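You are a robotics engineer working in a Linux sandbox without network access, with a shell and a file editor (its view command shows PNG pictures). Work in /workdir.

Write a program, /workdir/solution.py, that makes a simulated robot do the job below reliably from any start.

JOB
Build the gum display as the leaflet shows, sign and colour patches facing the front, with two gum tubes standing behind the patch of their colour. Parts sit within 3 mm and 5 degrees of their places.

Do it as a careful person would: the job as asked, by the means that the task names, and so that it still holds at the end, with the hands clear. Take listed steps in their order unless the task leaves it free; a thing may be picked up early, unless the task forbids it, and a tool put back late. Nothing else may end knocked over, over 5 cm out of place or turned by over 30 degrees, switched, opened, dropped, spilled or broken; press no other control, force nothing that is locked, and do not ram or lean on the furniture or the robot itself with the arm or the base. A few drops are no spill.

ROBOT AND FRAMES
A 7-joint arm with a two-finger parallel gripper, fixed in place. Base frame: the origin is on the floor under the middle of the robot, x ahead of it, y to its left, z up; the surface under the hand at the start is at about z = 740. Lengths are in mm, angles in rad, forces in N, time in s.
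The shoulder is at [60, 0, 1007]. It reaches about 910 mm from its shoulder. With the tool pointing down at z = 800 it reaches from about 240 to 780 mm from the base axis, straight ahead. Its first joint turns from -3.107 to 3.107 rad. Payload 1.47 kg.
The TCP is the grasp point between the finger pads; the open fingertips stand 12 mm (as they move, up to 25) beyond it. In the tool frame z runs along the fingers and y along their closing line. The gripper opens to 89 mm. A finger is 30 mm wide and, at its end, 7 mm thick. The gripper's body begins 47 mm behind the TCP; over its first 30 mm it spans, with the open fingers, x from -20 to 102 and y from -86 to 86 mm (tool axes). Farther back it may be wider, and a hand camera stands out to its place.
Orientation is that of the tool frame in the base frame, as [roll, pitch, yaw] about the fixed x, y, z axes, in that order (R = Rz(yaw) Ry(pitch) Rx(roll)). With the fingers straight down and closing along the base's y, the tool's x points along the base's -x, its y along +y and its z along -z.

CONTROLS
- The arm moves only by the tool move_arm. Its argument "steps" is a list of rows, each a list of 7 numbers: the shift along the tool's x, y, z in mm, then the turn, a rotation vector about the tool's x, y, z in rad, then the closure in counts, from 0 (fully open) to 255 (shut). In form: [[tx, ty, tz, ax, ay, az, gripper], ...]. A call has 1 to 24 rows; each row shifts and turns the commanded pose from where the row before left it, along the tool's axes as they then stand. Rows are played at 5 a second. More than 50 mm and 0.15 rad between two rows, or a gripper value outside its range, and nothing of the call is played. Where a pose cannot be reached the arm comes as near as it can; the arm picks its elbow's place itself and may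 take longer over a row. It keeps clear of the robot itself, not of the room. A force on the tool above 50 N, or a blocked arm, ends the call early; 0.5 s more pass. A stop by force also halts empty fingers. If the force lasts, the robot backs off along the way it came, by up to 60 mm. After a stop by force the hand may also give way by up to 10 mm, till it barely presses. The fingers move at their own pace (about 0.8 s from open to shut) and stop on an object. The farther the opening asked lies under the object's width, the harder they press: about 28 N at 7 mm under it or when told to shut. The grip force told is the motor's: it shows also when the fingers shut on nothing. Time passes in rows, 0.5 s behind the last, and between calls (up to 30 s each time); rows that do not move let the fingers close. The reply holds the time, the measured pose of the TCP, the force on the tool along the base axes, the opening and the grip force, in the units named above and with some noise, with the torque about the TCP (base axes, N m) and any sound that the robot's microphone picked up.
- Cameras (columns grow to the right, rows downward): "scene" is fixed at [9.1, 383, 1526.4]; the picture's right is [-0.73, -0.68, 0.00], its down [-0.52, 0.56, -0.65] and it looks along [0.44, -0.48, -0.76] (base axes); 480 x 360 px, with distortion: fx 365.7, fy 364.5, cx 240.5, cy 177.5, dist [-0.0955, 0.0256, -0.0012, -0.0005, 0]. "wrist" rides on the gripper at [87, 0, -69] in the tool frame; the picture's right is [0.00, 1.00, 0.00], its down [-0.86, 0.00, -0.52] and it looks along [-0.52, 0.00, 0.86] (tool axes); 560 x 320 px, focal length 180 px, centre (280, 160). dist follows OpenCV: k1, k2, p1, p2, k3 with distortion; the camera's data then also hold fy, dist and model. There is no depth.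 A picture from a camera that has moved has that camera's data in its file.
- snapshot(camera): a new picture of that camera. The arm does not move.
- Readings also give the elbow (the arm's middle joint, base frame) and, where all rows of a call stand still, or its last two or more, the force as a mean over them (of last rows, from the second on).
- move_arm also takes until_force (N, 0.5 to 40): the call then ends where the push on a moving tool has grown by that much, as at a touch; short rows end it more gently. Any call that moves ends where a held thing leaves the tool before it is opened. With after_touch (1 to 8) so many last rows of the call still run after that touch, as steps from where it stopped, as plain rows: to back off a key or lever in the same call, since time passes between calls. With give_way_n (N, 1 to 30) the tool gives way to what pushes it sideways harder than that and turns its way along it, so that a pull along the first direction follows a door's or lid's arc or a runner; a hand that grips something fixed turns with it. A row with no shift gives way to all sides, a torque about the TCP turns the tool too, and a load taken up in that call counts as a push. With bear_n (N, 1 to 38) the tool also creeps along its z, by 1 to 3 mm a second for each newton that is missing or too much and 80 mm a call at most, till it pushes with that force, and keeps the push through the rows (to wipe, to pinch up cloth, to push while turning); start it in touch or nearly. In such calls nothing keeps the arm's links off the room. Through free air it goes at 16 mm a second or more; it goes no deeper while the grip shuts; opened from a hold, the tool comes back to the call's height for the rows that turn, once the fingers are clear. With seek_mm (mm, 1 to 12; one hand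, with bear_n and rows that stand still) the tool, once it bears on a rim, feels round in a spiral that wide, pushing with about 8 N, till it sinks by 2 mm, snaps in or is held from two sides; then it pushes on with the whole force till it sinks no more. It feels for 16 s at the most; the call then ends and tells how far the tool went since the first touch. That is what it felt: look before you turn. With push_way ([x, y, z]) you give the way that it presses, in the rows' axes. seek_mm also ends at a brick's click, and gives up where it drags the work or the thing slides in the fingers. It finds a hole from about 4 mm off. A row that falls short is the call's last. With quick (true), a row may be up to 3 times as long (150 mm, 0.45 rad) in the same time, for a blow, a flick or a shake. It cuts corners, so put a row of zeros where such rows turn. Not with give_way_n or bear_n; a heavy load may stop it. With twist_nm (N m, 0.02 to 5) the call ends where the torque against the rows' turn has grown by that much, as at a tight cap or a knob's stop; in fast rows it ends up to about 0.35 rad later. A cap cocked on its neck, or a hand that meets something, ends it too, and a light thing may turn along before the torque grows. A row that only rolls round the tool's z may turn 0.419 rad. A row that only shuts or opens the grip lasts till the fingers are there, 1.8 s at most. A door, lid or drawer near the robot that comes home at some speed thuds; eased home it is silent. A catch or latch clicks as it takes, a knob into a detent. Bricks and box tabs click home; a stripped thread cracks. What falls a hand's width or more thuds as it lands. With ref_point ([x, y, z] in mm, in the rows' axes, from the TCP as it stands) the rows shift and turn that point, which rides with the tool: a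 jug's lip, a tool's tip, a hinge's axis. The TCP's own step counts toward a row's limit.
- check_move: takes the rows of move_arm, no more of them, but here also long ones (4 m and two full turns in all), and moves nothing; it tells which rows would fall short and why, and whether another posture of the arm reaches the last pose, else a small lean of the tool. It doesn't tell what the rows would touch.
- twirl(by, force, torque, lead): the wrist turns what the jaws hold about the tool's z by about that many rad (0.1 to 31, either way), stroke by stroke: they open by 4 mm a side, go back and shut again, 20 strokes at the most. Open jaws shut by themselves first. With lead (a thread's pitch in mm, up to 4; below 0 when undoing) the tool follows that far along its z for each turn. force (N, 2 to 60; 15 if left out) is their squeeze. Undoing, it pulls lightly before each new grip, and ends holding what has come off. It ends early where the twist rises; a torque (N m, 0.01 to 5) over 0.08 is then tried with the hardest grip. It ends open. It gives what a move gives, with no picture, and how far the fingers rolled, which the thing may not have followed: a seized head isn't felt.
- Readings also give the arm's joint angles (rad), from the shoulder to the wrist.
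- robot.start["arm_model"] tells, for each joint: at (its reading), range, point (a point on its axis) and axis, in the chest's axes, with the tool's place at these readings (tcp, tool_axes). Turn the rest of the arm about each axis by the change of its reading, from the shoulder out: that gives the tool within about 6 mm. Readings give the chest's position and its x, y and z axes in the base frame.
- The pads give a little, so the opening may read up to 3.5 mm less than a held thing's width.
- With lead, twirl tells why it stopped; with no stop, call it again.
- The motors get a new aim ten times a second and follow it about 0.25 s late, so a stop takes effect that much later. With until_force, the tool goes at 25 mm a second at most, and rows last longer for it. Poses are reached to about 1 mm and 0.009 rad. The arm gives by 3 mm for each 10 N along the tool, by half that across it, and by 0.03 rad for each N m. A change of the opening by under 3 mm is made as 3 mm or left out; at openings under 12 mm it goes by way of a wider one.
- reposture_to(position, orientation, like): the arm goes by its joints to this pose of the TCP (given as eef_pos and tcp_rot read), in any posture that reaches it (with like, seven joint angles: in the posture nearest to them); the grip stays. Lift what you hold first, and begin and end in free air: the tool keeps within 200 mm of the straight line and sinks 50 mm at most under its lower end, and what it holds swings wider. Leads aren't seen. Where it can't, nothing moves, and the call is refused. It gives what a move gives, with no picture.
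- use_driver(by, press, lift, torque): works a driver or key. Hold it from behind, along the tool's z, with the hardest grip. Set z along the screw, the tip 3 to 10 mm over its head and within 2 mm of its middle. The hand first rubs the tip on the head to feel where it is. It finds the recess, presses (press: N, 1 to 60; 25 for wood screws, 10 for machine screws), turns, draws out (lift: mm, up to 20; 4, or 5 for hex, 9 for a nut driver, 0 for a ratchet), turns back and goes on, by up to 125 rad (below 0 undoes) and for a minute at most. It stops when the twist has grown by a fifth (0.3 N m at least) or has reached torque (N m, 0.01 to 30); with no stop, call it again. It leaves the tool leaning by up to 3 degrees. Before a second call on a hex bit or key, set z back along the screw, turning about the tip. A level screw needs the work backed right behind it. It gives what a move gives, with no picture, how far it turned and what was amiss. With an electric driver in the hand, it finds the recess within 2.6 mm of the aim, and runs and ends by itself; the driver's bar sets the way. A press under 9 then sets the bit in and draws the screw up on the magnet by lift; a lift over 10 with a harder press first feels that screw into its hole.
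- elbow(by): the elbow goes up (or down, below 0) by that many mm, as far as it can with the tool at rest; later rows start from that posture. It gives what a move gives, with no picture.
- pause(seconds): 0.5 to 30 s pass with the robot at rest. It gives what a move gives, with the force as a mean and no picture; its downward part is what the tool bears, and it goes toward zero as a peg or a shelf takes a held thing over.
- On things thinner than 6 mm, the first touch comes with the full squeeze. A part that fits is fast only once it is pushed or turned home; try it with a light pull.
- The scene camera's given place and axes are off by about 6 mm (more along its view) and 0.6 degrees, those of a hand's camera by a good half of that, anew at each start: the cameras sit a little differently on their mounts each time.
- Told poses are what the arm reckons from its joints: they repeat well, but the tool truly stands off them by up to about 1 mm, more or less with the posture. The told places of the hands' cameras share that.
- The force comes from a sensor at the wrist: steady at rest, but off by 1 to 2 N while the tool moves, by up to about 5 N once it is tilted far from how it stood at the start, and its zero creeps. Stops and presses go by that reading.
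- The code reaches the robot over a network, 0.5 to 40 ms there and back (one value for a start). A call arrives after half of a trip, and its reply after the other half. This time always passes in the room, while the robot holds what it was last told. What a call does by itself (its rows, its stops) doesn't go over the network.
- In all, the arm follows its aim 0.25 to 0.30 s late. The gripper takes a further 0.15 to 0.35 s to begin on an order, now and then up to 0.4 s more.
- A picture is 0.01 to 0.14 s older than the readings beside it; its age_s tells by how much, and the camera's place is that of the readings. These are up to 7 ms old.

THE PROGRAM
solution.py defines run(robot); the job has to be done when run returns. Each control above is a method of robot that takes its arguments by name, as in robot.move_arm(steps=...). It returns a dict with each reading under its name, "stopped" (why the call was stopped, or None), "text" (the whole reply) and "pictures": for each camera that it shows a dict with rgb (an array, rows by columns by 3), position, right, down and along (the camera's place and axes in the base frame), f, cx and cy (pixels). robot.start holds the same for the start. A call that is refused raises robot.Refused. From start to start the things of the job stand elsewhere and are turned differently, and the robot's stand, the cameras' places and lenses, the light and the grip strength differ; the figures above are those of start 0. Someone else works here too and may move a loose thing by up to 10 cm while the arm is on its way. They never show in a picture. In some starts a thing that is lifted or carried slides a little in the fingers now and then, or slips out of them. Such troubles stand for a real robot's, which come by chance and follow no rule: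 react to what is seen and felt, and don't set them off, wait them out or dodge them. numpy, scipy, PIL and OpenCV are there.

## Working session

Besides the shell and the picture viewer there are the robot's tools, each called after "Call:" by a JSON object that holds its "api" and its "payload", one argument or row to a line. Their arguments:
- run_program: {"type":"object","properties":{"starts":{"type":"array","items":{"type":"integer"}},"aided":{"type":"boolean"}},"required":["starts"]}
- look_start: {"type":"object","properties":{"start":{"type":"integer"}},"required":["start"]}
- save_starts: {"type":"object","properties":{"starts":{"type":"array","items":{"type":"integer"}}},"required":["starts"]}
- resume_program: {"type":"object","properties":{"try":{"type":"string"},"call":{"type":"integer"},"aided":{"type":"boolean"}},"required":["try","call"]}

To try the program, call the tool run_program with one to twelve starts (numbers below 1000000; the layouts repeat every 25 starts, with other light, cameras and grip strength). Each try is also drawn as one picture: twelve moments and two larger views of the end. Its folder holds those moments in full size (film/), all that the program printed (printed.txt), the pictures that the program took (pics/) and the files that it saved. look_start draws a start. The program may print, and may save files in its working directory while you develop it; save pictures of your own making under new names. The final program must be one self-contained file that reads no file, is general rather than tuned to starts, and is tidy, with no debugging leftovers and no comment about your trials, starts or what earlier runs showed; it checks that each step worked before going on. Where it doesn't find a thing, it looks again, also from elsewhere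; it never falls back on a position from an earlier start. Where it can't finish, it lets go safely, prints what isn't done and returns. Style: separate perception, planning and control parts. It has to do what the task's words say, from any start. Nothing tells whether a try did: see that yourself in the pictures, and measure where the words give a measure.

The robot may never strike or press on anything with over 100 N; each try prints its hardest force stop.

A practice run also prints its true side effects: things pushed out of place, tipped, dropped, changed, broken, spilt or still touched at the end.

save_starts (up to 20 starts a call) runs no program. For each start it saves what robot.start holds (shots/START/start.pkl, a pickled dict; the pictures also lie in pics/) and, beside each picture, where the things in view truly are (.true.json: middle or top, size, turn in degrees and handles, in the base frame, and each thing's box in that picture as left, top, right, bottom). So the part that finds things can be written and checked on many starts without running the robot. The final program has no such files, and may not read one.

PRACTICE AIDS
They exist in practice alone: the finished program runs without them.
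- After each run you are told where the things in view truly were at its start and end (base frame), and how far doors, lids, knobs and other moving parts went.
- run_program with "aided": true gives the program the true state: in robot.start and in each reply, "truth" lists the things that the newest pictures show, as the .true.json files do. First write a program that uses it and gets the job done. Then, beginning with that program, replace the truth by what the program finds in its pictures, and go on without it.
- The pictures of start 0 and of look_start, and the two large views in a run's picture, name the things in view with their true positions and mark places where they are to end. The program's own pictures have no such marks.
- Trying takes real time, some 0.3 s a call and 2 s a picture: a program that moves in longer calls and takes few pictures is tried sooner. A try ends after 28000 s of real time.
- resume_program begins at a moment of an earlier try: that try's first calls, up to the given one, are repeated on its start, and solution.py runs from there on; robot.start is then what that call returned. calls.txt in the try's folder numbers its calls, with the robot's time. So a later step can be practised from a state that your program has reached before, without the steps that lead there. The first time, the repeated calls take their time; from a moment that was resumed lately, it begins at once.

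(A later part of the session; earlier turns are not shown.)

```bash
cd /workdir && cat src/d_plan.py
```

```text
# ======================================================================================
# Planning
# ======================================================================================

DOWN = np.diag([-1.0, 1.0, -1.0])
SHOULDER = np.array([60.0, 0.0, 1007.0])
WRIST_LENGTH, WRIST_OFFSET, WRIST_RADIUS = 247.0, 76.0, 70.0
HEADROOM = 32.0  # under what is carried, which may slide down in the fingers


def tool_turn(yaw, lean=0.0):
    """The tool pointing down with its camera looking towards the yaw; a lean lifts the camera."""
    return turn(Z * yaw) @ turn(Y * lean) @ DOWN


def tool_yaw(tool):
    return np.arctan2(-tool[0, 1], tool[1, 1])


def azimuth(frame):
    return bearing(frame[:3, 3])


def wrist_angle(tool):
    """Roughly where the last joint stands with the tool at this pose."""
    return wrapped(np.pi + azimuth(tool) - tool_yaw(tool))


def between(start, end, shares):
    """Poses on the straight way between two, with the turn that keeps the wrist off its stop."""
    spin = wrapped(azimuth(end) - azimuth(start)) + wrist_angle(start) - wrist_angle(end)
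    rest = Rotation.from_matrix(start[:3, :3].T @ turn(-Z * spin) @ end[:3, :3]).as_rotvec()
    return [pose(start[:3, 3] + share * (end[:3, 3] - start[:3, 3]),
                 turn(Z * spin * share) @ start[:3, :3] @ turn(rest * share)) for share in shares]


def way(start, end, stride, swing=0.14):
    """Even steps from one pose to another, none longer than the stride or the swing."""
    first = offset(start, between(start, end, [0.01])[0]) * 100
    count = int(max(np.linalg.norm(first[:3]) / stride, 1.1 * np.linalg.norm(first[3:]) / swing)) + 1
    shares = np.arange(1, count + 1) / count
    if count > 2 and stride > 15:
        shares = np.r_[0.25 / count, 0.9 / count, (np.arange(1, count - 1) + 0.8) / count, 1 - 0.3 / count, 1]
    return between(start, end, shares)


def way_out(tool):
    """The most upward direction that runs between the fingers."""
    return unit(Z - tool[2, 1] * tool[:3, 1])


def clear_of_bench(tool, opening, display):
    """Whether the hand keeps off the mat and the leaflet."""
    corners = hand(tool, opening).corners
    heights = corners[:, 2] - display[2, 3] + BASE_HEIGHT
    return heights.min() > 0 and heights.max() > 170 and before_leaflet(corners, display).all()


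def summits(heights, first, last):
    """The places between two over which a taut line has to be led to pass over all the heights."""
    excess = heights[first:last + 1] - np.linspace(heights[first], heights[last], last - first + 1)
    peak = first + excess.argmax()
    return [*summits(heights, first, peak), peak, *summits(heights, peak, last)] if excess.max() > 4 else []


def route(start, end, load, bodies, floor, berth):
    """Up, across and down, no higher than the load (bodies in the tool's frame) needs to pass over all.

    It passes over the floor, and over every body that comes within the berth of it."""
    tools = [start] + way(start, end, 15.0)
    cloud = np.vstack([carry(body.pose, body.shape.skin[::5]) for body in load] + [body.corners for body in load])
    points = np.array([carry(tool, cloud) for tool in tools])
    ground = np.full(points.shape[:2], floor)
    for body in bodies:
        sides = ConvexHull(body.corners[:, :2]).equations
        near = (points[..., :2] @ sides[:, :2].T + sides[:, 2]).max(axis=-1) < berth
        ground[near] = np.maximum(ground[near], body.corners[:, 2].max())
    rises = np.maximum((ground + HEADROOM - points[..., 2]).max(axis=1), 0)
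    stops = [0] * int(rises[0] > 1) + summits(rises, 0, len(tools) - 1) + [-1] * int(rises[-1] > 1)
    return [shifted(tools[stop], Z * rises[stop]) for stop in stops] + [end]


@dataclass
class Step:
    """A part and its place in the display."""
    name: str
    place: tuple
    entry: float           # over the place, where the part first meets its neighbours
    play: float = 0.0      # how far from the place it may come to stand; 0 if it is held there
    shortfall: float = 6.0  # within this height over the place it may be let go
    slot: bool = False     # whether it goes into a slot that is hardly longer than its foot

    @property
    def shape(self):
        return SHAPES[self.name]

    @property
    def goal(self):
        return pose(self.place)

    @property
    def mouth(self):
        return self.place + self.entry * Z

    @cached_property
    def body(self):
        return Body(self.name, self.shape, self.goal, max(-self.place[2], 0) + 1)

    def holds(self, part, display):
        """Whether the part stands in this place, or so nearly that it only needs to be set right."""
        miss = carry(inverse(display), part.position) - self.place
        return part.pose[2, 2] > 0.9992 and (np.abs(miss) < (self.play + 2, self.play + 2, 5)).all()


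def building_steps():
    sides, overlap = (-1, 1), FORK_DEPTH + SIGN_NOTCH
    return [*(Step("side panel", (0, side * SLOT_Y, -SLOT_DEPTH), SLOT_DEPTH, slot=True) for side in sides),
            Step("step block", (WALL_PITCH / 2, 0, 0), 26),
            Step("tall wall", (WALL_PITCH, 0, 0), 81),
            Step("medium wall", (0, 0, 0), 66),
            Step("low wall", (-WALL_PITCH, 0, 0), 52),
            *(Step("lane divider", (0, lane * LANE_PITCH, DIVIDER_LEVEL), 74 - DIVIDER_LEVEL) for lane in (1, 0, -1)),
            *(Step("sign post", (POST_X, side * POST_Y, -SOCKET_DEPTH), SOCKET_DEPTH) for side in sides),
            Step("header sign", (POST_X, 0, POST_HEIGHT - SOCKET_DEPTH - overlap), overlap, shortfall=24)]


def stocking_steps(colours):
    """The back row, then the front row; colours are those of the patches from left to right."""
    return [Step(f"{colour} gum tube", (x, y, z), 80 - z, play=3, shortfall=20)
            for x, z in ((WALL_PITCH / 2, STEP_HEIGHT), (-WALL_PITCH / 2, 0)) for colour, y in zip(colours, LANES)]


@dataclass
class Grip:
    """The ways to take a standing part from above, best first."""
    axis: int       # of the part, along which the fingers close
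    spots: tuple    # along the top: on a lopsided part to its back, else towards the camera's side
    depths: tuple   # of the fingertips under the top
    leans: tuple = (0.0, 0.15, -0.15, 0.3, -0.3, 0.45)
    spins: tuple = (0.0,)  # about a round part, to put the fingers in the corners between its neighbours
    berth: float = 4.0     # between each finger and the part on the way to it
    gap: float = 4.0       # the same when it is let go


GRIPS = {
    "panel": Grip(1, (5, 24), (32, 26, 20)),
    "block": Grip(0, (0, 15, -15), (22, 16, 11, 4.5), berth=3.5),
    "wall": Grip(0, (0, 24, -24), (30, 24, 18)),
    "divider": Grip(1, (24, -24), (26, 20, 15)),
    "post": Grip(1, (0,), (40, 30), gap=3),
    "sign": Grip(0, (0, 24), (34, 26, 20), berth=5, gap=5),
    "tube": Grip(1, (-5, 0, 5), (20, 16, 13, 11, 9, 7), (0.2, 0.35, 0.0), spins=(0.75, 0.6, 0.45, 0.0, -0.75), gap=2),
}
SHALLOW = dict(spots=(0,), depths=(7, 5), leans=(0.0,), spins=(np.pi / 4, -np.pi / 4, 0.0), berth=2.0)  # for between neighbours
TOUCHING = dict(depths=(0,), berth=0.0)  # for pressing on the top
STAGES = [(-25, 0, 0), *((x, y, -BASE_HEIGHT) for x in (-135, -165, -195) for y in (35, 0, -70, -140, -210)),
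          *((-30, y, -BASE_HEIGHT) for y in (170, 210, 230, 270))]
HALF_WAY, AS_IT_LIES = 50, 100  # the costs of putting a fallen part down other than upright
MAT_FRONT, MAT_SIDE = -250.0, 324.0


@dataclass(eq=False)
class Grasp:
    part: Body
    hold: np.ndarray  # the tool's pose in the part's frame
    width: float
    depth: float
    berth: float = 5.0
    gap: float = 5.0
    slouch: np.ndarray = field(default_factory=pose)  # how the part lies till the closing fingers turn it

    @property
    def tool(self):
        return self.part.pose @ self.hold

    @property
    def above(self):
        """The tool's pose on its way to the grasp, with the fingertips well over the part."""
        direction = way_out(self.tool)
        return shifted(self.tool, direction * max(55, (self.part.corners[:, 2].max() + 45 - self.tool[2, 3]) / direction[2]))

    @property
    def opening(self):
        return self.width + 2 * self.berth

    @property
    def release(self):
        return self.width + 2 * self.gap


def top_grasps(part, grip):
    """The grip's ways to take the part, each with a cost."""
    width = part.shape.size[grip.axis]
    for picks in product(*map(enumerate, (grip.spots, grip.depths, grip.leans, grip.spins, (0, np.pi)))):
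        ranks, (along, depth, lean, spin, side) = zip(*picks)
        yaw = spin + side + np.pi / 2 * (1 + grip.axis)
        spot = along * (X if part.shape.period > np.pi else tool_turn(yaw)[:, 0])
        spot[2] = part.shape.top(spot[None])[0] - depth
        hold = pose(spot, tool_turn(yaw, lean)) @ pose(-Z * fingertip(width))
        yield np.dot(ranks, (1.5, 1.2, 1, 0.3, 0.1)), Grasp(part, hold, width, depth, grip.berth, grip.gap)


def spun(grasp):
    """The grasp itself or, on a round part, the same grasp from all sides, each with a cost."""
    part = grasp.part
    if part.shape.period:
        return [(0, grasp)]
    easiest = azimuth(part.pose) + np.pi - tool_yaw(grasp.tool)
    return [(0.3 * abs(spin), replace(grasp, part=part.at(part.pose @ upright((0, 0, 0), easiest + spin))))
            for spin in np.linspace(-2, 2, 9)]


def rolled_grasps(part):
    """Grasps from above that lean away from a neighbour, so that one finger meets only the part's top edge."""
    grip = GRIPS[part.kind]
    for roll, bite in product(np.outer((0.2, 0.3, 0.36, 0.42), (1, -1)).flat, (14, 9, 7, 5)):
        depth = part.shape.size[grip.axis] / 2 * abs(roll) + bite
        for cost, grasp in top_grasps(part, replace(grip, depths=(depth,), leans=(0.0,), spins=(0.0,))):
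            hold = grasp.hold @ swung(pose(), Z * (fingertip(grasp.width) - 0.3 * depth), X * roll)
            slant = depth * abs(roll)
            yield cost / 3 + 10 / bite, replace(grasp, hold=hold, width=grasp.width + slant / 2, berth=2.7 + slant / 4)


def hand_room(tool, opening, bodies):
    """The room round the hand on its way down to the pose; none if the wrist can't turn so."""
    if abs(wrist_angle(tool)) > 2.5:
        return 0.0
    return clearance(hand(tool, opening), bodies, np.outer((0, 12, 30, 55, 85), way_out(tool)))


def closes_freely(grasp, bodies):
    """Whether none of the bodies comes between the fingers as they close."""
    return all(clearance(hand(grasp.tool, opening), bodies) > -1 for opening in np.arange(grasp.width, grasp.opening, 8))


def crowding(room):
    return max(4.5 - room, 0) ** 2 / 5


def cheapest_first(options):
    return sorted(options, key=lambda option: option[0])


def nearby(bodies, point, distance=260):
    return [body for body in bodies if np.linalg.norm(body.position[:2] - point[:2]) < distance]


def over_base(part, display):
    """Whether some of the part lies on the base or over it."""
    points = carry(inverse(display) @ part.pose, part.shape.skin)
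    return bool((BASE.box.distance(points * (1, 1, 0) - 10 * Z) < 0).any())


def on_mat(part, display):
    """Whether all of the part is over the mat: what lies beyond it is not known."""
    x, y, _ = carry(inverse(display), part.corners).T
    return x.min() > MAT_FRONT and np.abs(y).max() < MAT_SIDE and before_leaflet(part.corners, display).all()


def in_sight(tool, mount, bodies):
    """Whether the hand camera sees the place between the fingers."""
    eye, middle = (tool @ mount)[:3, 3], tool[None, :3, 3]
    return not any(body.shape.hull.blocks(carry(inverse(body.pose), eye), carry(inverse(body.pose), middle), 2)[0]
                   for body in bodies)


def roomy_moves(part, grip, goal, others, mount):
    """Pairs of a grasp and the goal that leave the hand room where the part stands and at its goal, best first."""
    here, there = nearby(others, part.position), nearby(others, goal[:3, 3])
    fitting, options = [], []
    for cost, grasp in top_grasps(part, grip):
        tool = goal @ grasp.hold
        room = hand_room(tool, grasp.release, there)
        if room > 1 and in_sight(tool, mount, there) and clearance(hand(grasp.tool, grasp.opening), [part]) > 1.5:
            fitting.append((cost + crowding(room), grasp))
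            grasp.rooms = room  #DEV
    for cost, plain in cheapest_first(fitting)[:None if part.shape.period else 25]:
        for spin_cost, grasp in spun(plain):
            if (room := hand_room(grasp.tool, grasp.opening, here)) > 1:
                options.append((cost + spin_cost + crowding(room), grasp))
                grasp.rooms = np.array([np.ravel(plain.rooms)[0], room])  #DEV
    return [(grasp, goal) for _, grasp in cheapest_first(options)]


def grasps_in_place(part, grip, others):
    """The grasps that leave the hand room on a part that is to stay where it is, best first."""
    options = [(cost + crowding(room), grasp) for cost, grasp in top_grasps(part, grip)
               if (room := hand_room(grasp.tool, grasp.opening, others)) > 0.3]
    return [grasp for _, grasp in cheapest_first(options)]


def side_grasp(part, spot, axes, floor, berth):
    """The deepest grasp through the spot that keeps the fingers above the floor, with its area of contact."""
    hull = part.shape.hull
    entry = hull.span(spot[None], axes[:, 2])[0][0]
    tip = pose(spot + axes[:, 2] * min(8, entry + 30), axes)
    for settled in (False, True):
        enter, leave = hull.span(carry(tip, PAD), axes[:, 1])
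        met = leave - enter > 2
        if met.sum() < 15 or np.ptp(PAD[met, 2]) < min(part.shape.size.min() - 2, 2):
            return None, 0
        near, far = enter[met].min(), leave[met].max()
        if far - near > FULL_OPENING - 8:
            return None, 0
        hold = tip @ pose((0, (near + far) / 2, -fingertip(far - near)))
        grasp = Grasp(part, hold, far - near, 30, berth=min(berth, (FULL_OPENING - far + near) / 2))
        if settled:
            return grasp, met.sum()
        lowest = min(hand(grasp.tool, grasp.opening).corners[:, 2].min() - 0.8,
                     hand(grasp.tool, grasp.width).corners[:, 2].min() - 0.5)
        tip = tip @ pose(Z * max(floor - lowest, 0) / grasp.tool[2, 2])


def side_grasps(part, floor, berth=5.0):
    """Ways to take a part that lies anyhow, across either of its short sides, each with a cost.

    A plate that lies a little tilted is also pinched with the fingers level."""
    shape, up = part.shape, part.pose[2, :3]
    first, second, length = np.eye(3)[np.argsort(shape.size)]
    frames = [(first, second, length), (second, first, length)]
    if shape.thin and 0.01 < abs(up @ second) < 0.35:
        level = turn(unit(np.cross(second, up)) * -np.arcsin(up @ second))
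        frames.append((level @ second, level @ first, level @ length))
    for (closing, third, lengthwise), share, angle, side in product(frames, np.linspace(-1, 1, 5),
                                                                    np.arange(24) * np.pi / 12, (-1, 1)):
        inward = np.cos(angle) * third + np.sin(angle) * lengthwise
        if up @ inward < -0.55 and (shape.period or closing[1]):
            along = share * (shape.size @ length / 2 - 20)
            axes = np.c_[np.cross(side * closing, inward), side * closing, inward]
            grasp, area = side_grasp(part, shape.middle + along * length, axes, floor, berth)
            if grasp:
                yield (40 + 2 * abs(along)) / area, grasp


def skewed_grasps(part, floor, others):
    """Grasps by the faces of a plate that turn it about its lowest edge as the fingers close.

    They lift a leaning plate off what it leans on, or tilt a standing one away from a neighbour."""
    slouch, corners, loose = np.arcsin(min(part.face[2], 1)), part.corners, clearance(part, others) > -2
    axis, pivot = unit(np.cross(Z, part.face)), corners[corners[:, 2].argmin()]
    reach = np.linalg.norm(np.cross(corners - pivot, axis), axis=1).max()
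    for angle in (0.2, -0.2, 0.35, -0.35, 0.5):
        turned = part.at(swung(part.pose, pivot, axis * angle))
        if slouch < 1.3 and (0 < angle < slouch + 0.1 or loose and clearance(turned, others) > -1.5):
            for cost, grasp in side_grasps(turned, floor, 4 + reach * np.sin(abs(angle))):
                pad = inverse(part.pose) @ grasp.tool @ pose(Z * fingertip(grasp.opening))
                enter, leave = part.shape.hull.span(carry(pad, PAD), pad[:3, 1])
                if grasp.width < THICKNESS + 1 and (caught := (leave > enter).sum()) > 80:
                    yield cost + 2 * abs(angle) + 100 / caught, replace(grasp, slouch=inverse(turned.pose) @ part.pose)


@dataclass
class Tipping:
    """A way to stand up a plate against the side of the base or a rack with the flank of the shut fingers.

    A plate that leans comes up by a push alone. One that lies flat is pushed till its foot meets the side,
    and then its top edge is led up in an arc."""
    tool: np.ndarray  # a little behind the edge that is pushed
    way: np.ndarray   # of the push
    run: float        # from there till the plate goes no farther
    radius: float     # of the arc; 0 if there is none
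    outcome: Body

    def outward(self, angle):
        return np.sin(angle) * Z - np.cos(angle) * self.way

    def shift(self, angle):
        """From the start of the arc to the given angle of the plate."""
        return self.radius * (self.outward(angle) + self.way)


def run_to_side(part, way, others):
    """How far a plate's foot can go along the way till it lies flush against a firm side; None if it can't."""
    foot = part.position + np.outer(np.linspace(-0.5, 0.5, 21), part.lengthwise * part.shape.size.max())
    runs = np.full((2, len(foot)), 99.0)  # from along the foot to loose things, and to firm ones
    for body in others:
        enter, leave = body.shape.hull.span(carry(inverse(body.pose), foot), way @ body.pose[:3, :3])
        firm = int(body.name == "base" or body.name.startswith("rack"))
        runs[firm] = np.minimum(runs[firm], np.where((enter < leave) & (leave > 0), enter, 99))
    run = runs[1, 9:12].max()
    return run if -8 < run < min(80, runs[0].min() - 3, runs[1].min() + 8) else None


def tippings(part, others, display):
    """The ways to stand up a plate that lies flat or leans, with its foot close before a firm side."""
    slope, height = np.arcsin(min(part.pose[2, 2], 1)), part.shape.top(np.zeros((1, 3)))[0]
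    if not (part.flat or part.shape.thin and 0.3 < slope < 1.3 and abs(part.lengthwise[2]) < 0.1):
        return
    footward, top = unit(-part.pose[:3, 2] * (1, 1, 0)), carry(part.pose, height * Z)
    raised = turn(np.cross(Z, footward) * (np.pi / 2 - slope)) @ part.pose[:3, :3]
    for way, edge in [(footward, top)] + [(-footward, part.position)] * (not part.flat):
        run = run_to_side(part, way, others)
        for side in (1, -1) * (run is not None):
            tool = pose(edge - 25 * way + Z * (fingertip(0) - THICKNESS / 2), tool_turn(bearing(side * way)))
            rise = 0 if part.flat else (part.position - edge) @ way - THICKNESS
            tipping = Tipping(tool, way, 10 + run + rise, height * part.flat, part.at(pose(part.position + run * way, raised)))
            shifts = [0] + [(tipping.run - 5) * way + tipping.shift(angle) for angle in (0.5, 1, 1.5)]
            if all(arm_room(shifted(tool, 3 * Z + shift), 0, others, display) > 1 for shift in shifts):
                yield tipping


def tipping_places(part, racks, things, display):
    """Poses for a plate, flat on the mat, from which it can be tipped up, each with a cost: the base may give way."""
    normal = part.face @ part.pose[:3, :3]
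    attitude = np.array([Z, np.cross(normal, Z), normal]).round()  # with its own z along x, and the same face up
    for body, yaw, (run, along) in product(racks + things[:1], np.arange(4) * np.pi / 2, ((24, 0), (40, -12), (40, 12))):
        frame = upright((*body.centre[:2], display[2, 3] - BASE_HEIGHT), heading(body.pose) + yaw)
        spot = (carry(inverse(frame), body.corners)[:, 0].max() + run, along, part.shape.size.min() / 2)
        lying = part.at(frame @ pose(spot, attitude))
        others = things + racks
        if on_mat(lying, display) and clearance(lying, others) > 3 and any(tippings(lying, others, display)):
            yield HALF_WAY + 5 * (body.shape is BASE), lying.pose


def wrist_joint(tool):
    """About where the arm's sixth joint is: behind the tool, and beside it towards the forearm."""
    along = tool[:3, 2]
    swing = turn(unit(np.cross(-Z, along)) * np.arccos(np.clip(-along[2], -1, 1)))
    return tool[:3, 3] - WRIST_LENGTH * along - WRIST_OFFSET * swing @ turn(Z * azimuth(tool)) @ X


def strain(tool):
    """A cost for how far the tool is from pointing down, and the wrist from a handy distance to the shoulder."""
    distance = np.linalg.norm(wrist_joint(tool) - SHOULDER)
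    return np.arccos(np.clip(-tool[2, 2], -1, 1)) ** 2 + (max(220 - distance, distance - 590, 0) / 40) ** 2


def arm_room(tool, opening, bodies, display):
    """The room round a hand that may be slanted far, and round the wrist behind it."""
    joint = wrist_joint(tool)
    if not clear_of_bench(tool, opening, display) or joint[2] < display[2, 3] + WRIST_RADIUS:
        return 0.0
    gaps = [body.shape.box.distance(carry(inverse(body.pose), [joint]))[0] - WRIST_RADIUS for body in bodies]
    corners = hand(tool, opening).corners
    gaps += [body.shape.hull.distance(carry(inverse(body.pose), corners)).min() for body in bodies]
    return min(gaps + [hand_room(tool, opening, nearby(bodies, tool[:3, 3], 400))])


def resting_poses(part, racks, things, display):
    """Free poses for the part outside the display, each with a cost.

    Upright is best. Next comes a half-way stop: on another side or, for a plate, where it can be tipped up.
    Last, as it lies."""
    slots = [rack.pose @ spin for rack in racks if rack.kind == part.kind for spin in (pose(), HALF_TURN)]
    stages = [display @ upright(stage, yaw) for stage in STAGES for yaw in np.arange(8) * np.pi / 4]
    if not part.shape.period:
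        stages += [shifted(rack.pose, RACK_DEPTH * Z) for rack in racks if rack.kind != "post"]
    options = [(0, slot, pose()) for slot in slots] + [(0.5, stage, pose()) for stage in stages]
    if not part.stands and part.shape.thin:
        yield from tipping_places(part, racks, things, display)
    elif not part.stands:
        quarters = [part.shape.turned(np.eye(3)[GRIPS[part.kind].axis] * side * np.pi / 2) for side in (-1, 1)]
        options += [(HALF_WAY, stage, quarter) for stage in stages for quarter in quarters
                    if abs(quarter[2, :3] @ part.pose[2, :3]) < 0.7]
    if not part.stands:
        lying = pose((0, 0, 0), turn(levelling(part.pose)) @ part.pose[:3, :3]) @ pose(-part.shape.middle)
        options += [(AS_IT_LIES, stage, lying) for stage in stages]
    for cost, home, attitude in options:
        body = part.at(home @ attitude)
        body = part.at(shifted(body.pose, Z * (home[2, 3] - body.corners[:, 2].min())))
        others = things if any(home is slot for slot in slots) else things + racks
        distance = np.linalg.norm(body.centre - part.centre)
        if on_mat(body, display) and (distance > 20 or not part.stands) and clearance(body, others, [6 * Z]) > 3:
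            yield cost + distance / 300 + (30 - clearance(body, others, [30 * Z], 30)) / 15, body.pose


def floors_round(part, others, display):
    """The heights to which fingertips may go down beside the part: to what it rests on, and to the tops close by."""
    lowest, levels = part.corners[:, 2].min(), display[2, 3] - BASE_HEIGHT + LEVELS
    tops = {round(body.corners[:, 2].max(), 1) for body in others if clearance(part, [body]) < 15}
    return [levels[levels < lowest + 3].max(initial=lowest),
            *sorted(top for top in tops if lowest + 3 < top < part.corners[:, 2].max() - 4)[:2]]


def homeward_moves(part, goals, others, display):
    """Pairs of a grasp and one of the goals for a part that has fallen or stands in a tight spot, best first."""
    floors = floors_round(part, others, display)
    grasps, options = [grasp for floor in floors for grasp in side_grasps(part, floor)], []
    if part.shape.thin:
        grasps += [grasp for floor in floors for grasp in skewed_grasps(part, floor, others)]
    elif part.stands:
        grasps += rolled_grasps(part)
        grasps = [(cost + spin_cost, grasp) for cost, plain in grasps for spin_cost, grasp in spun(plain)]
    for cost, grasp in grasps:
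        room = arm_room(grasp.tool, grasp.opening, others, display)
        if room > 0.3 and hand_room(grasp.tool, grasp.opening, [part]) > 2 and closes_freely(grasp, others):
            cost += strain(grasp.tool) + crowding(room) * (1 if part.stands else 0.3)
            options += [(cost + goal_cost + strain(goal @ grasp.hold), grasp, goal)
                        for goal_cost, goal in goals if (goal @ grasp.hold)[2, 2] < 0.05]
    for _, grasp, goal in cheapest_first(options):
        if arm_room(goal @ grasp.hold, grasp.opening, others, display) > 4:
            yield grasp, goal


def within_grasp(part, goals, others, display):
    return any(tippings(part, others, display)) or any(homeward_moves(part, goals, others, display))


def blockers(part, goals, neighbours, others, display):
    """The fewest of the part's neighbours that have to go for the hand to get at it; none if that doesn't help."""
    groups = (group for count in (1, 2, 3) for group in combinations(neighbours[:4], count))
    return next((group for group in groups
                 if within_grasp(part, goals, [body for body in others if body not in group], display)), ())


@dataclass
class Shove:
    """A way to push a part along its length with the shut fingers."""
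    tool: np.ndarray  # a little behind the part's end
    shift: np.ndarray
    outcome: Body


def poised(tool, part):
    """The pose over the tool's in which the shut fingertips are well above the part."""
    return shifted(tool, Z * (part.corners[:, 2].max() + 20 + fingertip(0) - tool[2, 3]))


def pushing_poses(part, direction):
    """Poses of the shut hand from which a short way in the direction brings it against the part's end."""
    points = carry(part.pose, part.shape.skin)
    rear = (points @ direction).min()
    end, across = points[points @ direction < rear + 8].mean(axis=0), np.cross(Z, direction)
    floors = np.arange(points[:, 2].min(), points[:, 2].max() - 4, 5.5)[:6]
    for floor, aside, quarters, lean in product(floors, (0, 8, -8, 15, -15), (1, -1, 0, 2), (0, 0.3, -0.3)):
        tips = (rear - (18 if quarters % 2 else 22)) * direction + (end @ across + aside) * across
        tool = pose(tips, tool_turn(bearing(direction) + quarters * np.pi / 2, lean)) @ pose(-Z * fingertip(0))
        tool = shifted(tool, Z * (floor + 1.5 - hand(tool, 0).corners[:, 2].min()))
        if hand_room(tool, 0, [part]) > 2 and clearance(hand(tool, 0), [part], [16 * direction]) < -2:
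            yield tool


def shoves(part, others, display):
    """For each push that may bring the part out of a narrow place, the shortest first, the ways to make it."""
    squeeze = min(clearance(part, others, [2 * Z]), 0) - 2
    for distance, side in product((40, 70, 100, 130) * int(abs(part.lengthwise[2]) < 0.5), (1, -1)):
        direction = unit(side * part.lengthwise * (1, 1, 0))
        sweep = np.outer(np.arange(0, distance + 11, 10), direction)
        outcome = part.at(shifted(part.pose, distance * direction))
        if on_mat(outcome, display) and clearance(part, others, sweep[:-1] + 2 * Z) > squeeze:
            roomy = (tool for tool in pushing_poses(part, direction)
                     if all(arm_room(shifted(tool, shift), 0, others, display) > 1 for shift in sweep[::-1]))
            if ways := [Shove(tool, sweep[-1], outcome) for tool in islice(roomy, 8)]:
                yield ways


def feet(held, tool):
    """The lowest corners of a held part's box with the tool at that pose, in the tool's frame."""
    corners = carry(held.pose, held.shape.box.corners)
    return corners[np.argsort(corners @ tool[2, :3])[:4]]


def foot_line(held, tool):
    """The middle of a held part's foot with the tool at that pose, and its longer side, away from the camera."""
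    corners = carry(tool, feet(held, tool))
    side = sorted(corners - corners[0], key=np.linalg.norm)[2]
    return corners.mean(axis=0), -side if side @ tool[:3, 0] > 0 else side
```

```bash
cd /workdir && cat src/e_arm.py src/f_bench.py
```

```text
# ======================================================================================
# Control
# ======================================================================================

SHUT = 255
MOST_ROWS = 24
OPENINGS, CLOSURES = (0, 11.9, 22.7, 36.7, 54, 72.1, FULL_OPENING), (SHUT, 220, 190, 150, 100, 50, 0)
PARKING_LEVEL = 1080.0
PLAIN_POSTURE = (-0.3, 0.0, 2.0, 0.0, 1.4, 0.0)  # of all joints but the first


def closure_for(opening):
    return float(np.interp(opening, OPENINGS, CLOSURES))


def opening_for(closure):
    return float(np.interp(closure, CLOSURES[::-1], OPENINGS[::-1]))


def nearest_on(path, tool):
    """The pose on the path that the tool has got to; the tool's own if it has left the path."""
    poses = [nudged(before, share * offset(before, after))
             for before, after in zip(path, path[1:]) for share in np.linspace(0, 1, 11)]
    misses = [separation(tool, other) for other in poses]
    return poses[np.argmin(misses)] if min(misses) < 2.5 else tool


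class Arm:
    """Moves the tool along paths of poses and keeps track of what it was told."""

    def __init__(self, robot):
        self.robot = robot
        self.reading = robot.start
        self.aim = self.tool
        self.closure = closure_for(self.opening)
        self.grip_width = 0.0  # of what the fingers hold

    @property
    def tool(self):
        return pose(self.reading["eef_pos"], Rotation.from_euler("xyz", self.reading["tcp_rot"]).as_matrix())

    @property
    def opening(self):
        return self.reading["gripper_width"]

    def order(self, control, **arguments):
        try:
            return control(**arguments)
        except self.robot.Refused as refusal:
            raise Setback(f"the robot refused an order: {refusal}") from refusal

    def rows(self, path):
        """Rows for the path, rounded as the robot takes them, and the poses that they lead through."""
        rows, poses = [], [self.aim]
        for target in path:
            twist = offset(poses[-1], target)
            twist = np.r_[twist[:3].round(1), twist[3:].round(3)]
            rows.append([*map(float, twist), self.closure])
            poses.append(nudged(poses[-1], twist))
        return rows, poses

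    def play(self, path, **options):
        """Follows the path; False if it was stopped on the way."""
        for first in range(0, len(path), MOST_ROWS):
            rows, poses = self.rows(path[first:first + MOST_ROWS])
            self.reading = self.order(self.robot.move_arm, steps=rows, **options)
            stopped = self.reading["stopped"]
            log_reading(self)  #DEV
            stopped = stopped or separation(self.tool, poses[-1]) > 20
            self.aim = nearest_on(poses, self.tool) if stopped else poses[-1]
            if self.opening < 0.5 * self.grip_width:
                self.grip_width = 0.0
                raise Setback("it slipped out of the fingers")
            if stopped:
                return False
        return True

    def reaches(self, *poses):
        """Whether the tool can go to these poses, one after another, with some reach to spare."""
        path, poses = [], tuple(shifted(target, 4 * unit(target[:3, 3] * (1, 1, 0))) for target in poses)
        for before, after in zip((self.aim,) + poses, poses):
            path += between(before, after, np.linspace(0, 1, 1 + min(3, MOST_ROWS // len(poses)))[1:])
        with suppress(Setback):
            return "every row is in reach" in self.order(self.robot.check_move, steps=self.rows(path)[0])["text"]
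        return False

    def unwind(self):
        """Goes high over the bench and takes a plain posture there, with all joints far from their ends."""
        angle, rise = azimuth(self.aim), Z * max(PARKING_LEVEL - self.aim[2, 3], 0)
        share = next((share for share in (1, 0.6, 0.3) if self.reaches(shifted(self.aim, share * rise))), 0)
        inward = turn(Z * angle) @ X * -120 * (share < 1)  # a stretched arm has to draw in on its way up
        self.move(shifted(self.aim, share * rise), shifted(self.aim, rise + inward))
        rotation = Rotation.from_matrix(tool_turn(angle + np.pi)).as_euler("xyz")
        position = turn(Z * angle) @ (420, 0, PARKING_LEVEL)
        with suppress(Setback):
            self.reading = self.order(self.robot.reposture_to, position=position.tolist(), orientation=rotation.tolist(),
                                      like=[float(angle), *PLAIN_POSTURE])
        note("unwound", self.reading["joint angles"], self.reading["stopped"])  #DEV
        self.aim = self.tool

    def path(self, poses, stride):
        return [stop for before, after in zip((self.aim,) + poses, poses) for stop in way(before, after, stride)]

    def move(self, *poses, stride=42.0):
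        """Goes through free air by way of the poses and comes to rest at the last."""
        if not self.play(self.path(poses, stride) + [poses[-1]] * 2):
            nearly = [index for index, via in enumerate(poses[:-1]) if separation(self.tool, via) < 20]
            if nearly and not self.reading["stopped"]:  # a pose on the way lay just out of reach
                return self.move(*poses[nearly[-1] + 1:], stride=stride)
            setback = Bump("the arm met something") if self.reading["stopped"] else OutOfReach("the arm fell short")
            self.rest(4)
            raise setback
        error = offset(self.tool, poses[-1])
        if np.linalg.norm(error[:3]) > 1.3 or np.abs(error[3:]).max() > 0.009:
            note("move error", error * [1, 1, 1, 1e3, 1e3, 1e3])  #DEV
            self.aim = self.tool
            self.play(self.path(poses[-1:], stride) + [poses[-1]] * 2)

    def feel(self, *poses, stride=2.0, force=4.0):
        """Goes slowly by way of the poses till the tool touches something; False if it did."""
        return self.play(self.path(poses, stride), until_force=force)

    def shift(self, shift, stride=2.0, force=4.0):
        """Feels its way straight along the shift."""
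        return self.feel(shifted(self.aim, shift), stride=stride, force=force)

    def snug_up(self, direction, most):
        """Creeps along the direction, a mm at a time, till something pushes back; False if nothing does."""
        self.rest()
        unloaded = np.array(self.reading["force"])
        for _ in range(most):
            self.play([shifted(self.aim, direction)] * 2)
            note("   snug", self.tool[:3, 3] @ direction, (unloaded - self.reading["force"]) @ direction, self.reading["force"])  #DEV
            if (unloaded - self.reading["force"]) @ direction > 2:
                return True
        return False

    def seek(self):
        """Pushes down on what the tool rests on and feels round for a way in."""
        self.play([self.aim] * 2, bear_n=8, seek_mm=4, push_way=[*map(float, -self.aim[2, :3])])
        self.aim = self.tool

    def bear(self, path, direction, force):
        """Follows the path while the tool keeps pushing along the direction."""
        self.play(path, bear_n=force, push_way=[*map(float, direction @ self.aim[:3, :3])])
        self.aim = self.tool

    def rest(self, rows=2):
        self.play([self.aim] * rows)

    def open_to(self, opening):
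        self.closure, self.grip_width = closure_for(opening), 0.0
        self.rest(3)
        note("   opened", opening, self.opening, np.array(self.reading["joint angles"]))  #DEV

    def grip(self, width):
        """Shuts the fingers; False if they did not stop on something of that width."""
        self.closure = SHUT
        self.rest(3)
        note("   closed", self.opening, self.reading["finger_force"], self.reading["force"])  #DEV
        if abs(self.opening - width) > 0.15 * width + 1:
            return False
        self.grip_width = width
        return True

    def line_up(self, goal, points):
        """Brings points that ride with the tool as near to their level place as the motors' steps allow."""
        best, least = None, np.inf
        for _ in range(4):
            tool = self.tool
            misses = (carry(goal, points) - carry(tool, points))[:, :2]
            worst = np.linalg.norm(misses, axis=1).max()
            if worst < least:
                best, least = self.aim, worst
            if least < 0.5:
                return
            spin = turn(Z * 0.7 * wrapped(tool_yaw(goal) - tool_yaw(tool)))
            self.play([pose(self.aim[:3, 3] + [*0.7 * misses.mean(axis=0), 0], spin @ self.aim[:3, :3])] * 3)
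        note("   line up", least)  #DEV
        self.play([best] * 3)


# ======================================================================================
# The job: keeping track of the bench
# ======================================================================================

MAT_LEVEL = 747.0
ROUND = (((-2, 0.1), (-1.2, 0.25), (-2.2, -0.3)), ((0, 0.5), (0, 0.65)),  # four stances, with some to fall back on
         ((0, 0.0), (0, 0.15), (0.8, 0.5)), ((2, 0.1), (1.2, 0.25), (2.2, -0.3)))
KIT = [step.name for step in building_steps() + stocking_steps(FLAVOURS)]


def kit_without(bodies):
    names = list(KIT)
    for body in bodies:
        names.remove(body.name)
    return names


class Bench:
    """What is known of the bench, and the looking by which it is kept up to date."""

    def __init__(self, robot, arm):
        self.robot, self.arm = robot, arm
        self.mount = inverse(arm.tool) @ told_place(robot.start["pictures"]["wrist"])
        self.grey = None
        self.display = None
        self.base = Body("base", BASE, pose(), -5)
        self.built = []    # the parts that are in place, in the display's frame
        self.loose, self.racks = [], []
        self.held = None   # the part in the fingers, in the tool's frame
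        self.stray = None  # a part that has left the fingers and not been seen since, where it is thought to be

    @property
    def mat(self):
        return self.display[2, 3] - BASE_HEIGHT

    def assembly(self):
        return [] if self.display is None else moved([self.base] + self.built, pose(), self.display)

    def things(self, but=None):
        return [body for body in self.assembly() + self.loose + [self.stray] if body and body is not but]

    def obstacles(self, but=None):
        return self.things(but) + self.racks

    def way_to(self, start, end, held, but=None):
        """The empty hand keeps well away from all. A part is carried low, so that it has not far to fall."""
        if not held:
            return route(start, end, [hand(pose(), FULL_OPENING)], self.things(but), MAT_LEVEL + 88, 80)
        load = [hand(pose(), min(np.ptp(held.corners[:, 1]), FULL_OPENING)), held]
        floor = self.mat + (0 if held.kind == "tube" else TUBE_HEIGHT)  # the tubes are only watched when it is their turn
        return route(start, end, load, self.obstacles(but), floor, 20)

    def travel(self, end):
        self.arm.move(*self.way_to(self.arm.aim, end, self.held))

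    # Taking pictures

    def snap(self):
        picture = self.robot.snapshot(camera="wrist")["pictures"]["wrist"]
        keep(self)  #DEV
        tool = self.arm.tool
        return View(picture, tool @ self.mount, hand(tool, self.arm.opening, wedged=False), self.grey)

    def look(self, target, distance, stances):
        """A view of the target from the first stance (yaw and lean) that the arm can take, or None."""
        for share, (yaw, lean) in product((1, 1.25), stances):
            camera = tool_turn(yaw, lean) @ self.mount[:3, :3]
            tool = pose(target - share * distance * camera[:, 2], camera) @ inverse(self.mount)
            opening = opening_for(self.arm.closure)
            if ((self.display is None or clear_of_bench(tool, opening, self.display))
                    and hand_room(tool, opening, self.obstacles()) > 12
                    and self.arm.reaches(*self.way_to(self.arm.aim, tool, self.held))):
                with suppress(OutOfReach):
                    self.travel(tool)
                    return self.snap()
                self.arm.unwind()
        return None

    def look_down(self, target, distance):
        yaw = bearing(target) if self.display is None else heading(self.display)
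        return self.look(target, distance, [(yaw + np.pi + spin, lean) for spin in (0, 1.2, -1.2) for lean in (0.4, 0.15)])

    def look_at_front(self, frame, point, distance):
        stances = [(heading(frame) + spin, lean) for lean in (0, -0.25) for spin in (0.7, -0.7, 0, 1.0, -1.0)]
        return self.look(carry(frame, point), distance, stances)

    def look_round(self, target):
        """Views of the target from several sides."""
        self.arm.closure = closure_for(FULL_OPENING)
        yaw = bearing(target) + np.pi
        views = [self.look(target, 270, [(yaw + spin, lean) for spin, lean in stances]) for stances in ROUND]
        return [view for view in views if view]

    # Finding the display

    def spot_base(self, target):
        """The rough pose of the base, but for a half turn, if it lies near the target."""
        view = self.look_down(target, 410)
        guesses = Chart([view], target, 300, cell=3).candidates(BASE, target[2], 3) if view else []
        fits = [locate([view], self.base.at(guess), [], 12, 4) for guess in guesses]
        note("base", [(round(float(f.support), 2), f.count) for f in fits])  #DEV
        return max(fits, key=lambda result: result.count, default=None)

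    def find_display(self):
        """Looks where the scene camera sees a likely base, then all over the bench."""
        level = MAT_LEVEL + BASE_HEIGHT
        picture = self.robot.snapshot(camera="scene")["pictures"]["scene"]
        chart = Chart([View(picture, told_place(picture))], 350 * X, 600, cell=5)
        targets = [guess[:3, 3] for guess in chart.candidates(BASE, level, 1)]
        targets += [turn(Z * angle) @ (520, 0, level) for angle in (0, 0.6, -0.6, 1.2, -1.2, 1.8, -1.8)]
        for target in targets:
            best = self.spot_base(target)
            if best and best.support > 0.6 and best.count > 80 and self.measure_display(best.pose):
                return
        raise Trouble("the display's base was not found")

    def measure_display(self, rough):
        """Looks at the base from all sides, which also tells how the camera sits on the hand."""
        sightings, views = [], []
        for yaw, lean in ((np.pi, 0.4), (np.pi / 2, 0.4), (np.pi / 2, 0), (np.pi, 0), (-np.pi / 2, 0), (-np.pi / 2, 0.4)):
            view = self.look(carry(rough, 10 * X), 275 - 70 * lean, [(heading(rough) + yaw, lean)])
            if not view:
                continue
            if not sightings:
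                turns = [locate([view], self.base.at(guess), [], 9, 4) for guess in (rough, rough @ BASE_TURNED)]
                note("turns", [(round(float(f.support), 2), f.count) for f in turns])  #DEV
                rough = max(turns, key=lambda result: result.count).pose
            near = locate([view], self.base.at(rough), [], 9, 4).pose
            seen = fit([view], [self.base.at(near)], [], near, np.repeat([10, 0.03], 3))
            if seen.support > 0.6:
                sightings.append((view.hand.pose, seen))
                views.append(view)
        if len(sightings) < 4:
            return False
        self.grey = mat_colour(views, rough)
        self.mount, self.display = calibrate(sightings, self.mount, rough)
        note("display", self.display[:3, 3], np.degrees(heading(self.display)), "grey", self.grey)  #DEV
        return True

    def track(self, view, point):
        """Sets the display's pose by this view, most exactly at the given point of it; False if it isn't seen."""
        bodies = self.assembly()
        scenery = self.things()[len(bodies):] + moved([self.held] * bool(self.held), pose(), view.hand.pose)
        shifts, yaws = np.linspace(-10, 10, 17), np.linspace(-0.04, 0.04, 9)
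        starts = self.display, search([view], bodies, scenery, self.display, {0: shifts, 1: shifts, 5: yaws}, 20)
        spread = (4, 4, 2, 0.005, 0.005, 0.015)
        result = max((fit([view], bodies, scenery, self.display, spread, start, (3, 2, 1.2)) for start in starts),
                     key=lambda result: result.count)
        seen, known = carry(result.pose, point), carry(self.display, point)
        seen += (seen - view.eye) * (known - seen)[2] / (seen - view.eye)[2]
        note("   display", (seen - known) @ self.display[:3, :3], wrapped(heading(result.pose) - heading(self.display)) * 1e3, result.support, result.count)  #DEV
        if result.support > 0.5:
            self.display = upright(seen, heading(result.pose)) @ pose(-point)
        return result.support > 0.5

    def find_display_again(self):
        """Looks for the display from above; False if it doesn't show."""
        former, best = self.display, self.spot_base(self.display[:3, 3])
        view = self.snap()
        for guess in [former] + ([best.pose, best.pose @ BASE_TURNED] if best else []):
            self.display = upright((*guess[:2, 3], former[2, 3]), heading(guess))
            if abs(wrapped(heading(guess) - heading(former))) < 1.5 and self.track(view, np.zeros(3)):
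                return True
        self.display = former
        return False

    # Finding the parts

    def add_loose(self, part):
        """Notes a part that was found; one that looks the same from behind is taken to face the front."""
        if part.stands and part.shape.period < 4 and part.pose[:3, 0] @ self.display[:3, 0] < 0:
            part.pose = part.pose @ HALF_TURN
        note("found", part.name, offset(self.display, part.pose) * [1, 1, 1, 57.3, 57.3, 57.3], part.centre)  #DEV
        self.loose.append(part)

    def survey(self, spots, distance):
        """Looks down at the spots and adds the standing parts that aren't known yet, the tallest first."""
        views = [view for spot in spots if (view := self.look_down(spot, distance))]
        middle = np.mean(spots, axis=0)
        chart = Chart(views, middle, np.abs(spots - middle).max() + 140)
        for name in sorted(kit_without(self.built + self.loose), key=lambda name: -SHAPES[name].size[2]):
            if views and (part := chart.find(name, self.mat, self.things())):
                self.add_loose(part)
                self.racks += [rack_under(part, self.mat)] * (part.sunk > 2)

    def survey_bench(self, stagger=0.0):
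        """Surveys the bench in lines across the display; a stagger puts them between the first ones."""
        columns = np.arange(-270 - 90 * stagger, 361 + 90 * stagger - 90, 180)
        lines = [[(x + 65 * stagger, y, 30) for y in columns[::(-1) ** row]] for row, x in enumerate((20, -110, -240))]
        self.survey(carry(self.display, np.vstack(lines)), 265 - 35 * stagger)

    def search_near(self, former, point):
        """Looks round the point for a part that may lie in any way, and adds it; False if it isn't there."""
        for _ in range(2):
            views = self.look_round(np.array([*point[:2], max(point[2], self.mat + 30)]))
            part = views and find_fallen(views, former, self.obstacles(self.stray), np.array([*point[:2], self.mat]))
            if not part:
                return False
            point, last_point = part.centre, point
            if np.linalg.norm((point - last_point)[:2]) < 70:
                break
        self.add_loose(replace(part, sunk=footing(part.name)[1] if part.stands else -1))
        return True

    def search_everywhere(self, former):
        """Searches the bench for a part that may lie in any way, nearest to its former place first."""
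        spots = carry(self.display, [(x, y, 0) for x in (20, -170) for y in (-400, -200, 0, 200, 400)])
        spots = sorted(spots, key=lambda spot: np.linalg.norm(spot - former.centre))
        return any(self.search_near(former, spot) for spot in spots)

    def find_stray(self):
        """Looks for a part that has got away, and first at the display, which may have been pushed with it."""
        if self.stray:
            self.find_display_again()
            if not self.search_near(self.stray, self.stray.centre):
                self.search_everywhere(self.stray)
        self.stray = None

    def find(self, name, point):
        """The loose part of that name at the point, else a fallen one, else the nearest; looks again if need be."""
        def rank(body):
            distance = np.linalg.norm(body.position - point)
            return distance > 15, body.stands, distance

        searches = (lambda: None, lambda: self.survey_bench(1), self.survey_bench,
                    lambda: self.search_everywhere(Body(name, SHAPES[name], pose(point))))
        for look_again in searches:
            look_again()
            if parts := [body for body in self.loose if body.name == name]:
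                return min(parts, key=rank)
        raise Missing(f"no {name} was found")

    def read_front(self, part, height, read):
        """Looks at the part's faces in turn till one can be read, and takes that one as its front."""
        for distance in (210, 210, 260, 260):
            view = self.look_at_front(part.pose, height * Z, distance)
            if view and (reading := read(view, part, self.things(part))):
                return reading
            part.pose = part.pose @ HALF_TURN
        return None

    # Checking

    def sight(self, view, body):
        """The fit of a body that should rest where it was last seen."""
        frame = upright(body.position, tool_yaw(view.hand.pose))
        span = np.linalg.norm((body.corners - body.position)[:, :2], axis=1).max()
        spread = (1.5, 1.5, 0.1, 0.002, 0.002, min(1.5 / span, 0.03) if body.shape.period or not body.stands else 1e-4)
        result = fit([view], [body], self.things(body), frame, spread, reaches=(4, 2.5, 1.5))
        note("   see", body.name, offset(frame, result.pose) * [1, 1, 1, 1e3, 1e3, 1e3], result.support, result.count, result.expected, SHARES)  #DEV
        return replace(result, pose=moved([body], frame, result.pose)[0].pose)

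    def confirm(self, part):
        """Checks that the part and its free-standing neighbours are where they were; finds them again if not."""
        view = self.snap()
        seen = self.sight(view, part)
        gone = [part] * (seen.support < (0.55 if part.stands else 0.4))
        for body in nearby(self.loose, part.position, 190):
            if body is not part and body.sunk < 2:
                result = self.sight(view, body)
                gone += [body] * (result.expected > 25 and result.support < 0.3)
        part.pose = seen.pose
        for body in gone:
            note("gone", body.name, body.position)  #DEV
            self.loose.remove(body)
            count = len(self.loose)
            if body.stands:
                self.survey(np.array([*body.position[:2], self.mat + 50]) + extruded(circle(75, 4), 2, 0), 250)
            if len(self.loose) == count:
                self.search_near(body, body.centre)
        return not gone

    def sight_held(self, view, held, slack):
        """A held part as this view shows it, in the tool's frame; it may be off along the pads by the slack."""
        tool = view.hand.pose
        body = held.at(tool @ held.pose)
        frame = upright(body.position, tool_yaw(tool))
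        length = np.abs((body.corners - body.position) @ frame[:3, 0]).max()
        result = fit([view], [body], self.things(), frame, (slack, 1, 0.1, 0.004, 0.06 / length, 0.006),
                     reaches=(4, 2.5, 1.5, 1.2))
        note("   held", offset(frame, result.pose) * [1, 1, 1, 1e3, 1e3, 1e3], result.support, result.count)  #DEV
        return moved([body], frame, inverse(tool) @ result.pose)[0]

    def sight_placed(self, step):
        """Whether the part that was let go shows at its goal, and how far beside it."""
        view = None
        if step.body.kind == "sign":
            view = self.look_at_front(self.display, step.mouth, 260)
        elif step.body.kind == "tube":
            view = self.look_down(carry(self.display, step.place + TUBE_HEIGHT * Z), 200)
        view = view or self.snap()
        self.track(view, step.mouth)
        self.stray = body = step.body.at(self.display @ step.goal)
        spread = (*[max(step.play, 0.5)] * 2, 0.5, 0.005, 0.005, 0.005 * bool(step.shape.period) + 1e-4)
        result = fit([view], [body], self.things(body), body.pose, spread, reaches=(4, 2.5, 1.5))
        note("   placed", offset(body.pose, result.pose) * [1, 1, 1, 1e3, 1e3, 1e3], result.support, result.count, SHARES)  #DEV
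        return result.support > 0.5, offset(body.pose, result.pose)[:2] * bool(step.play)
```

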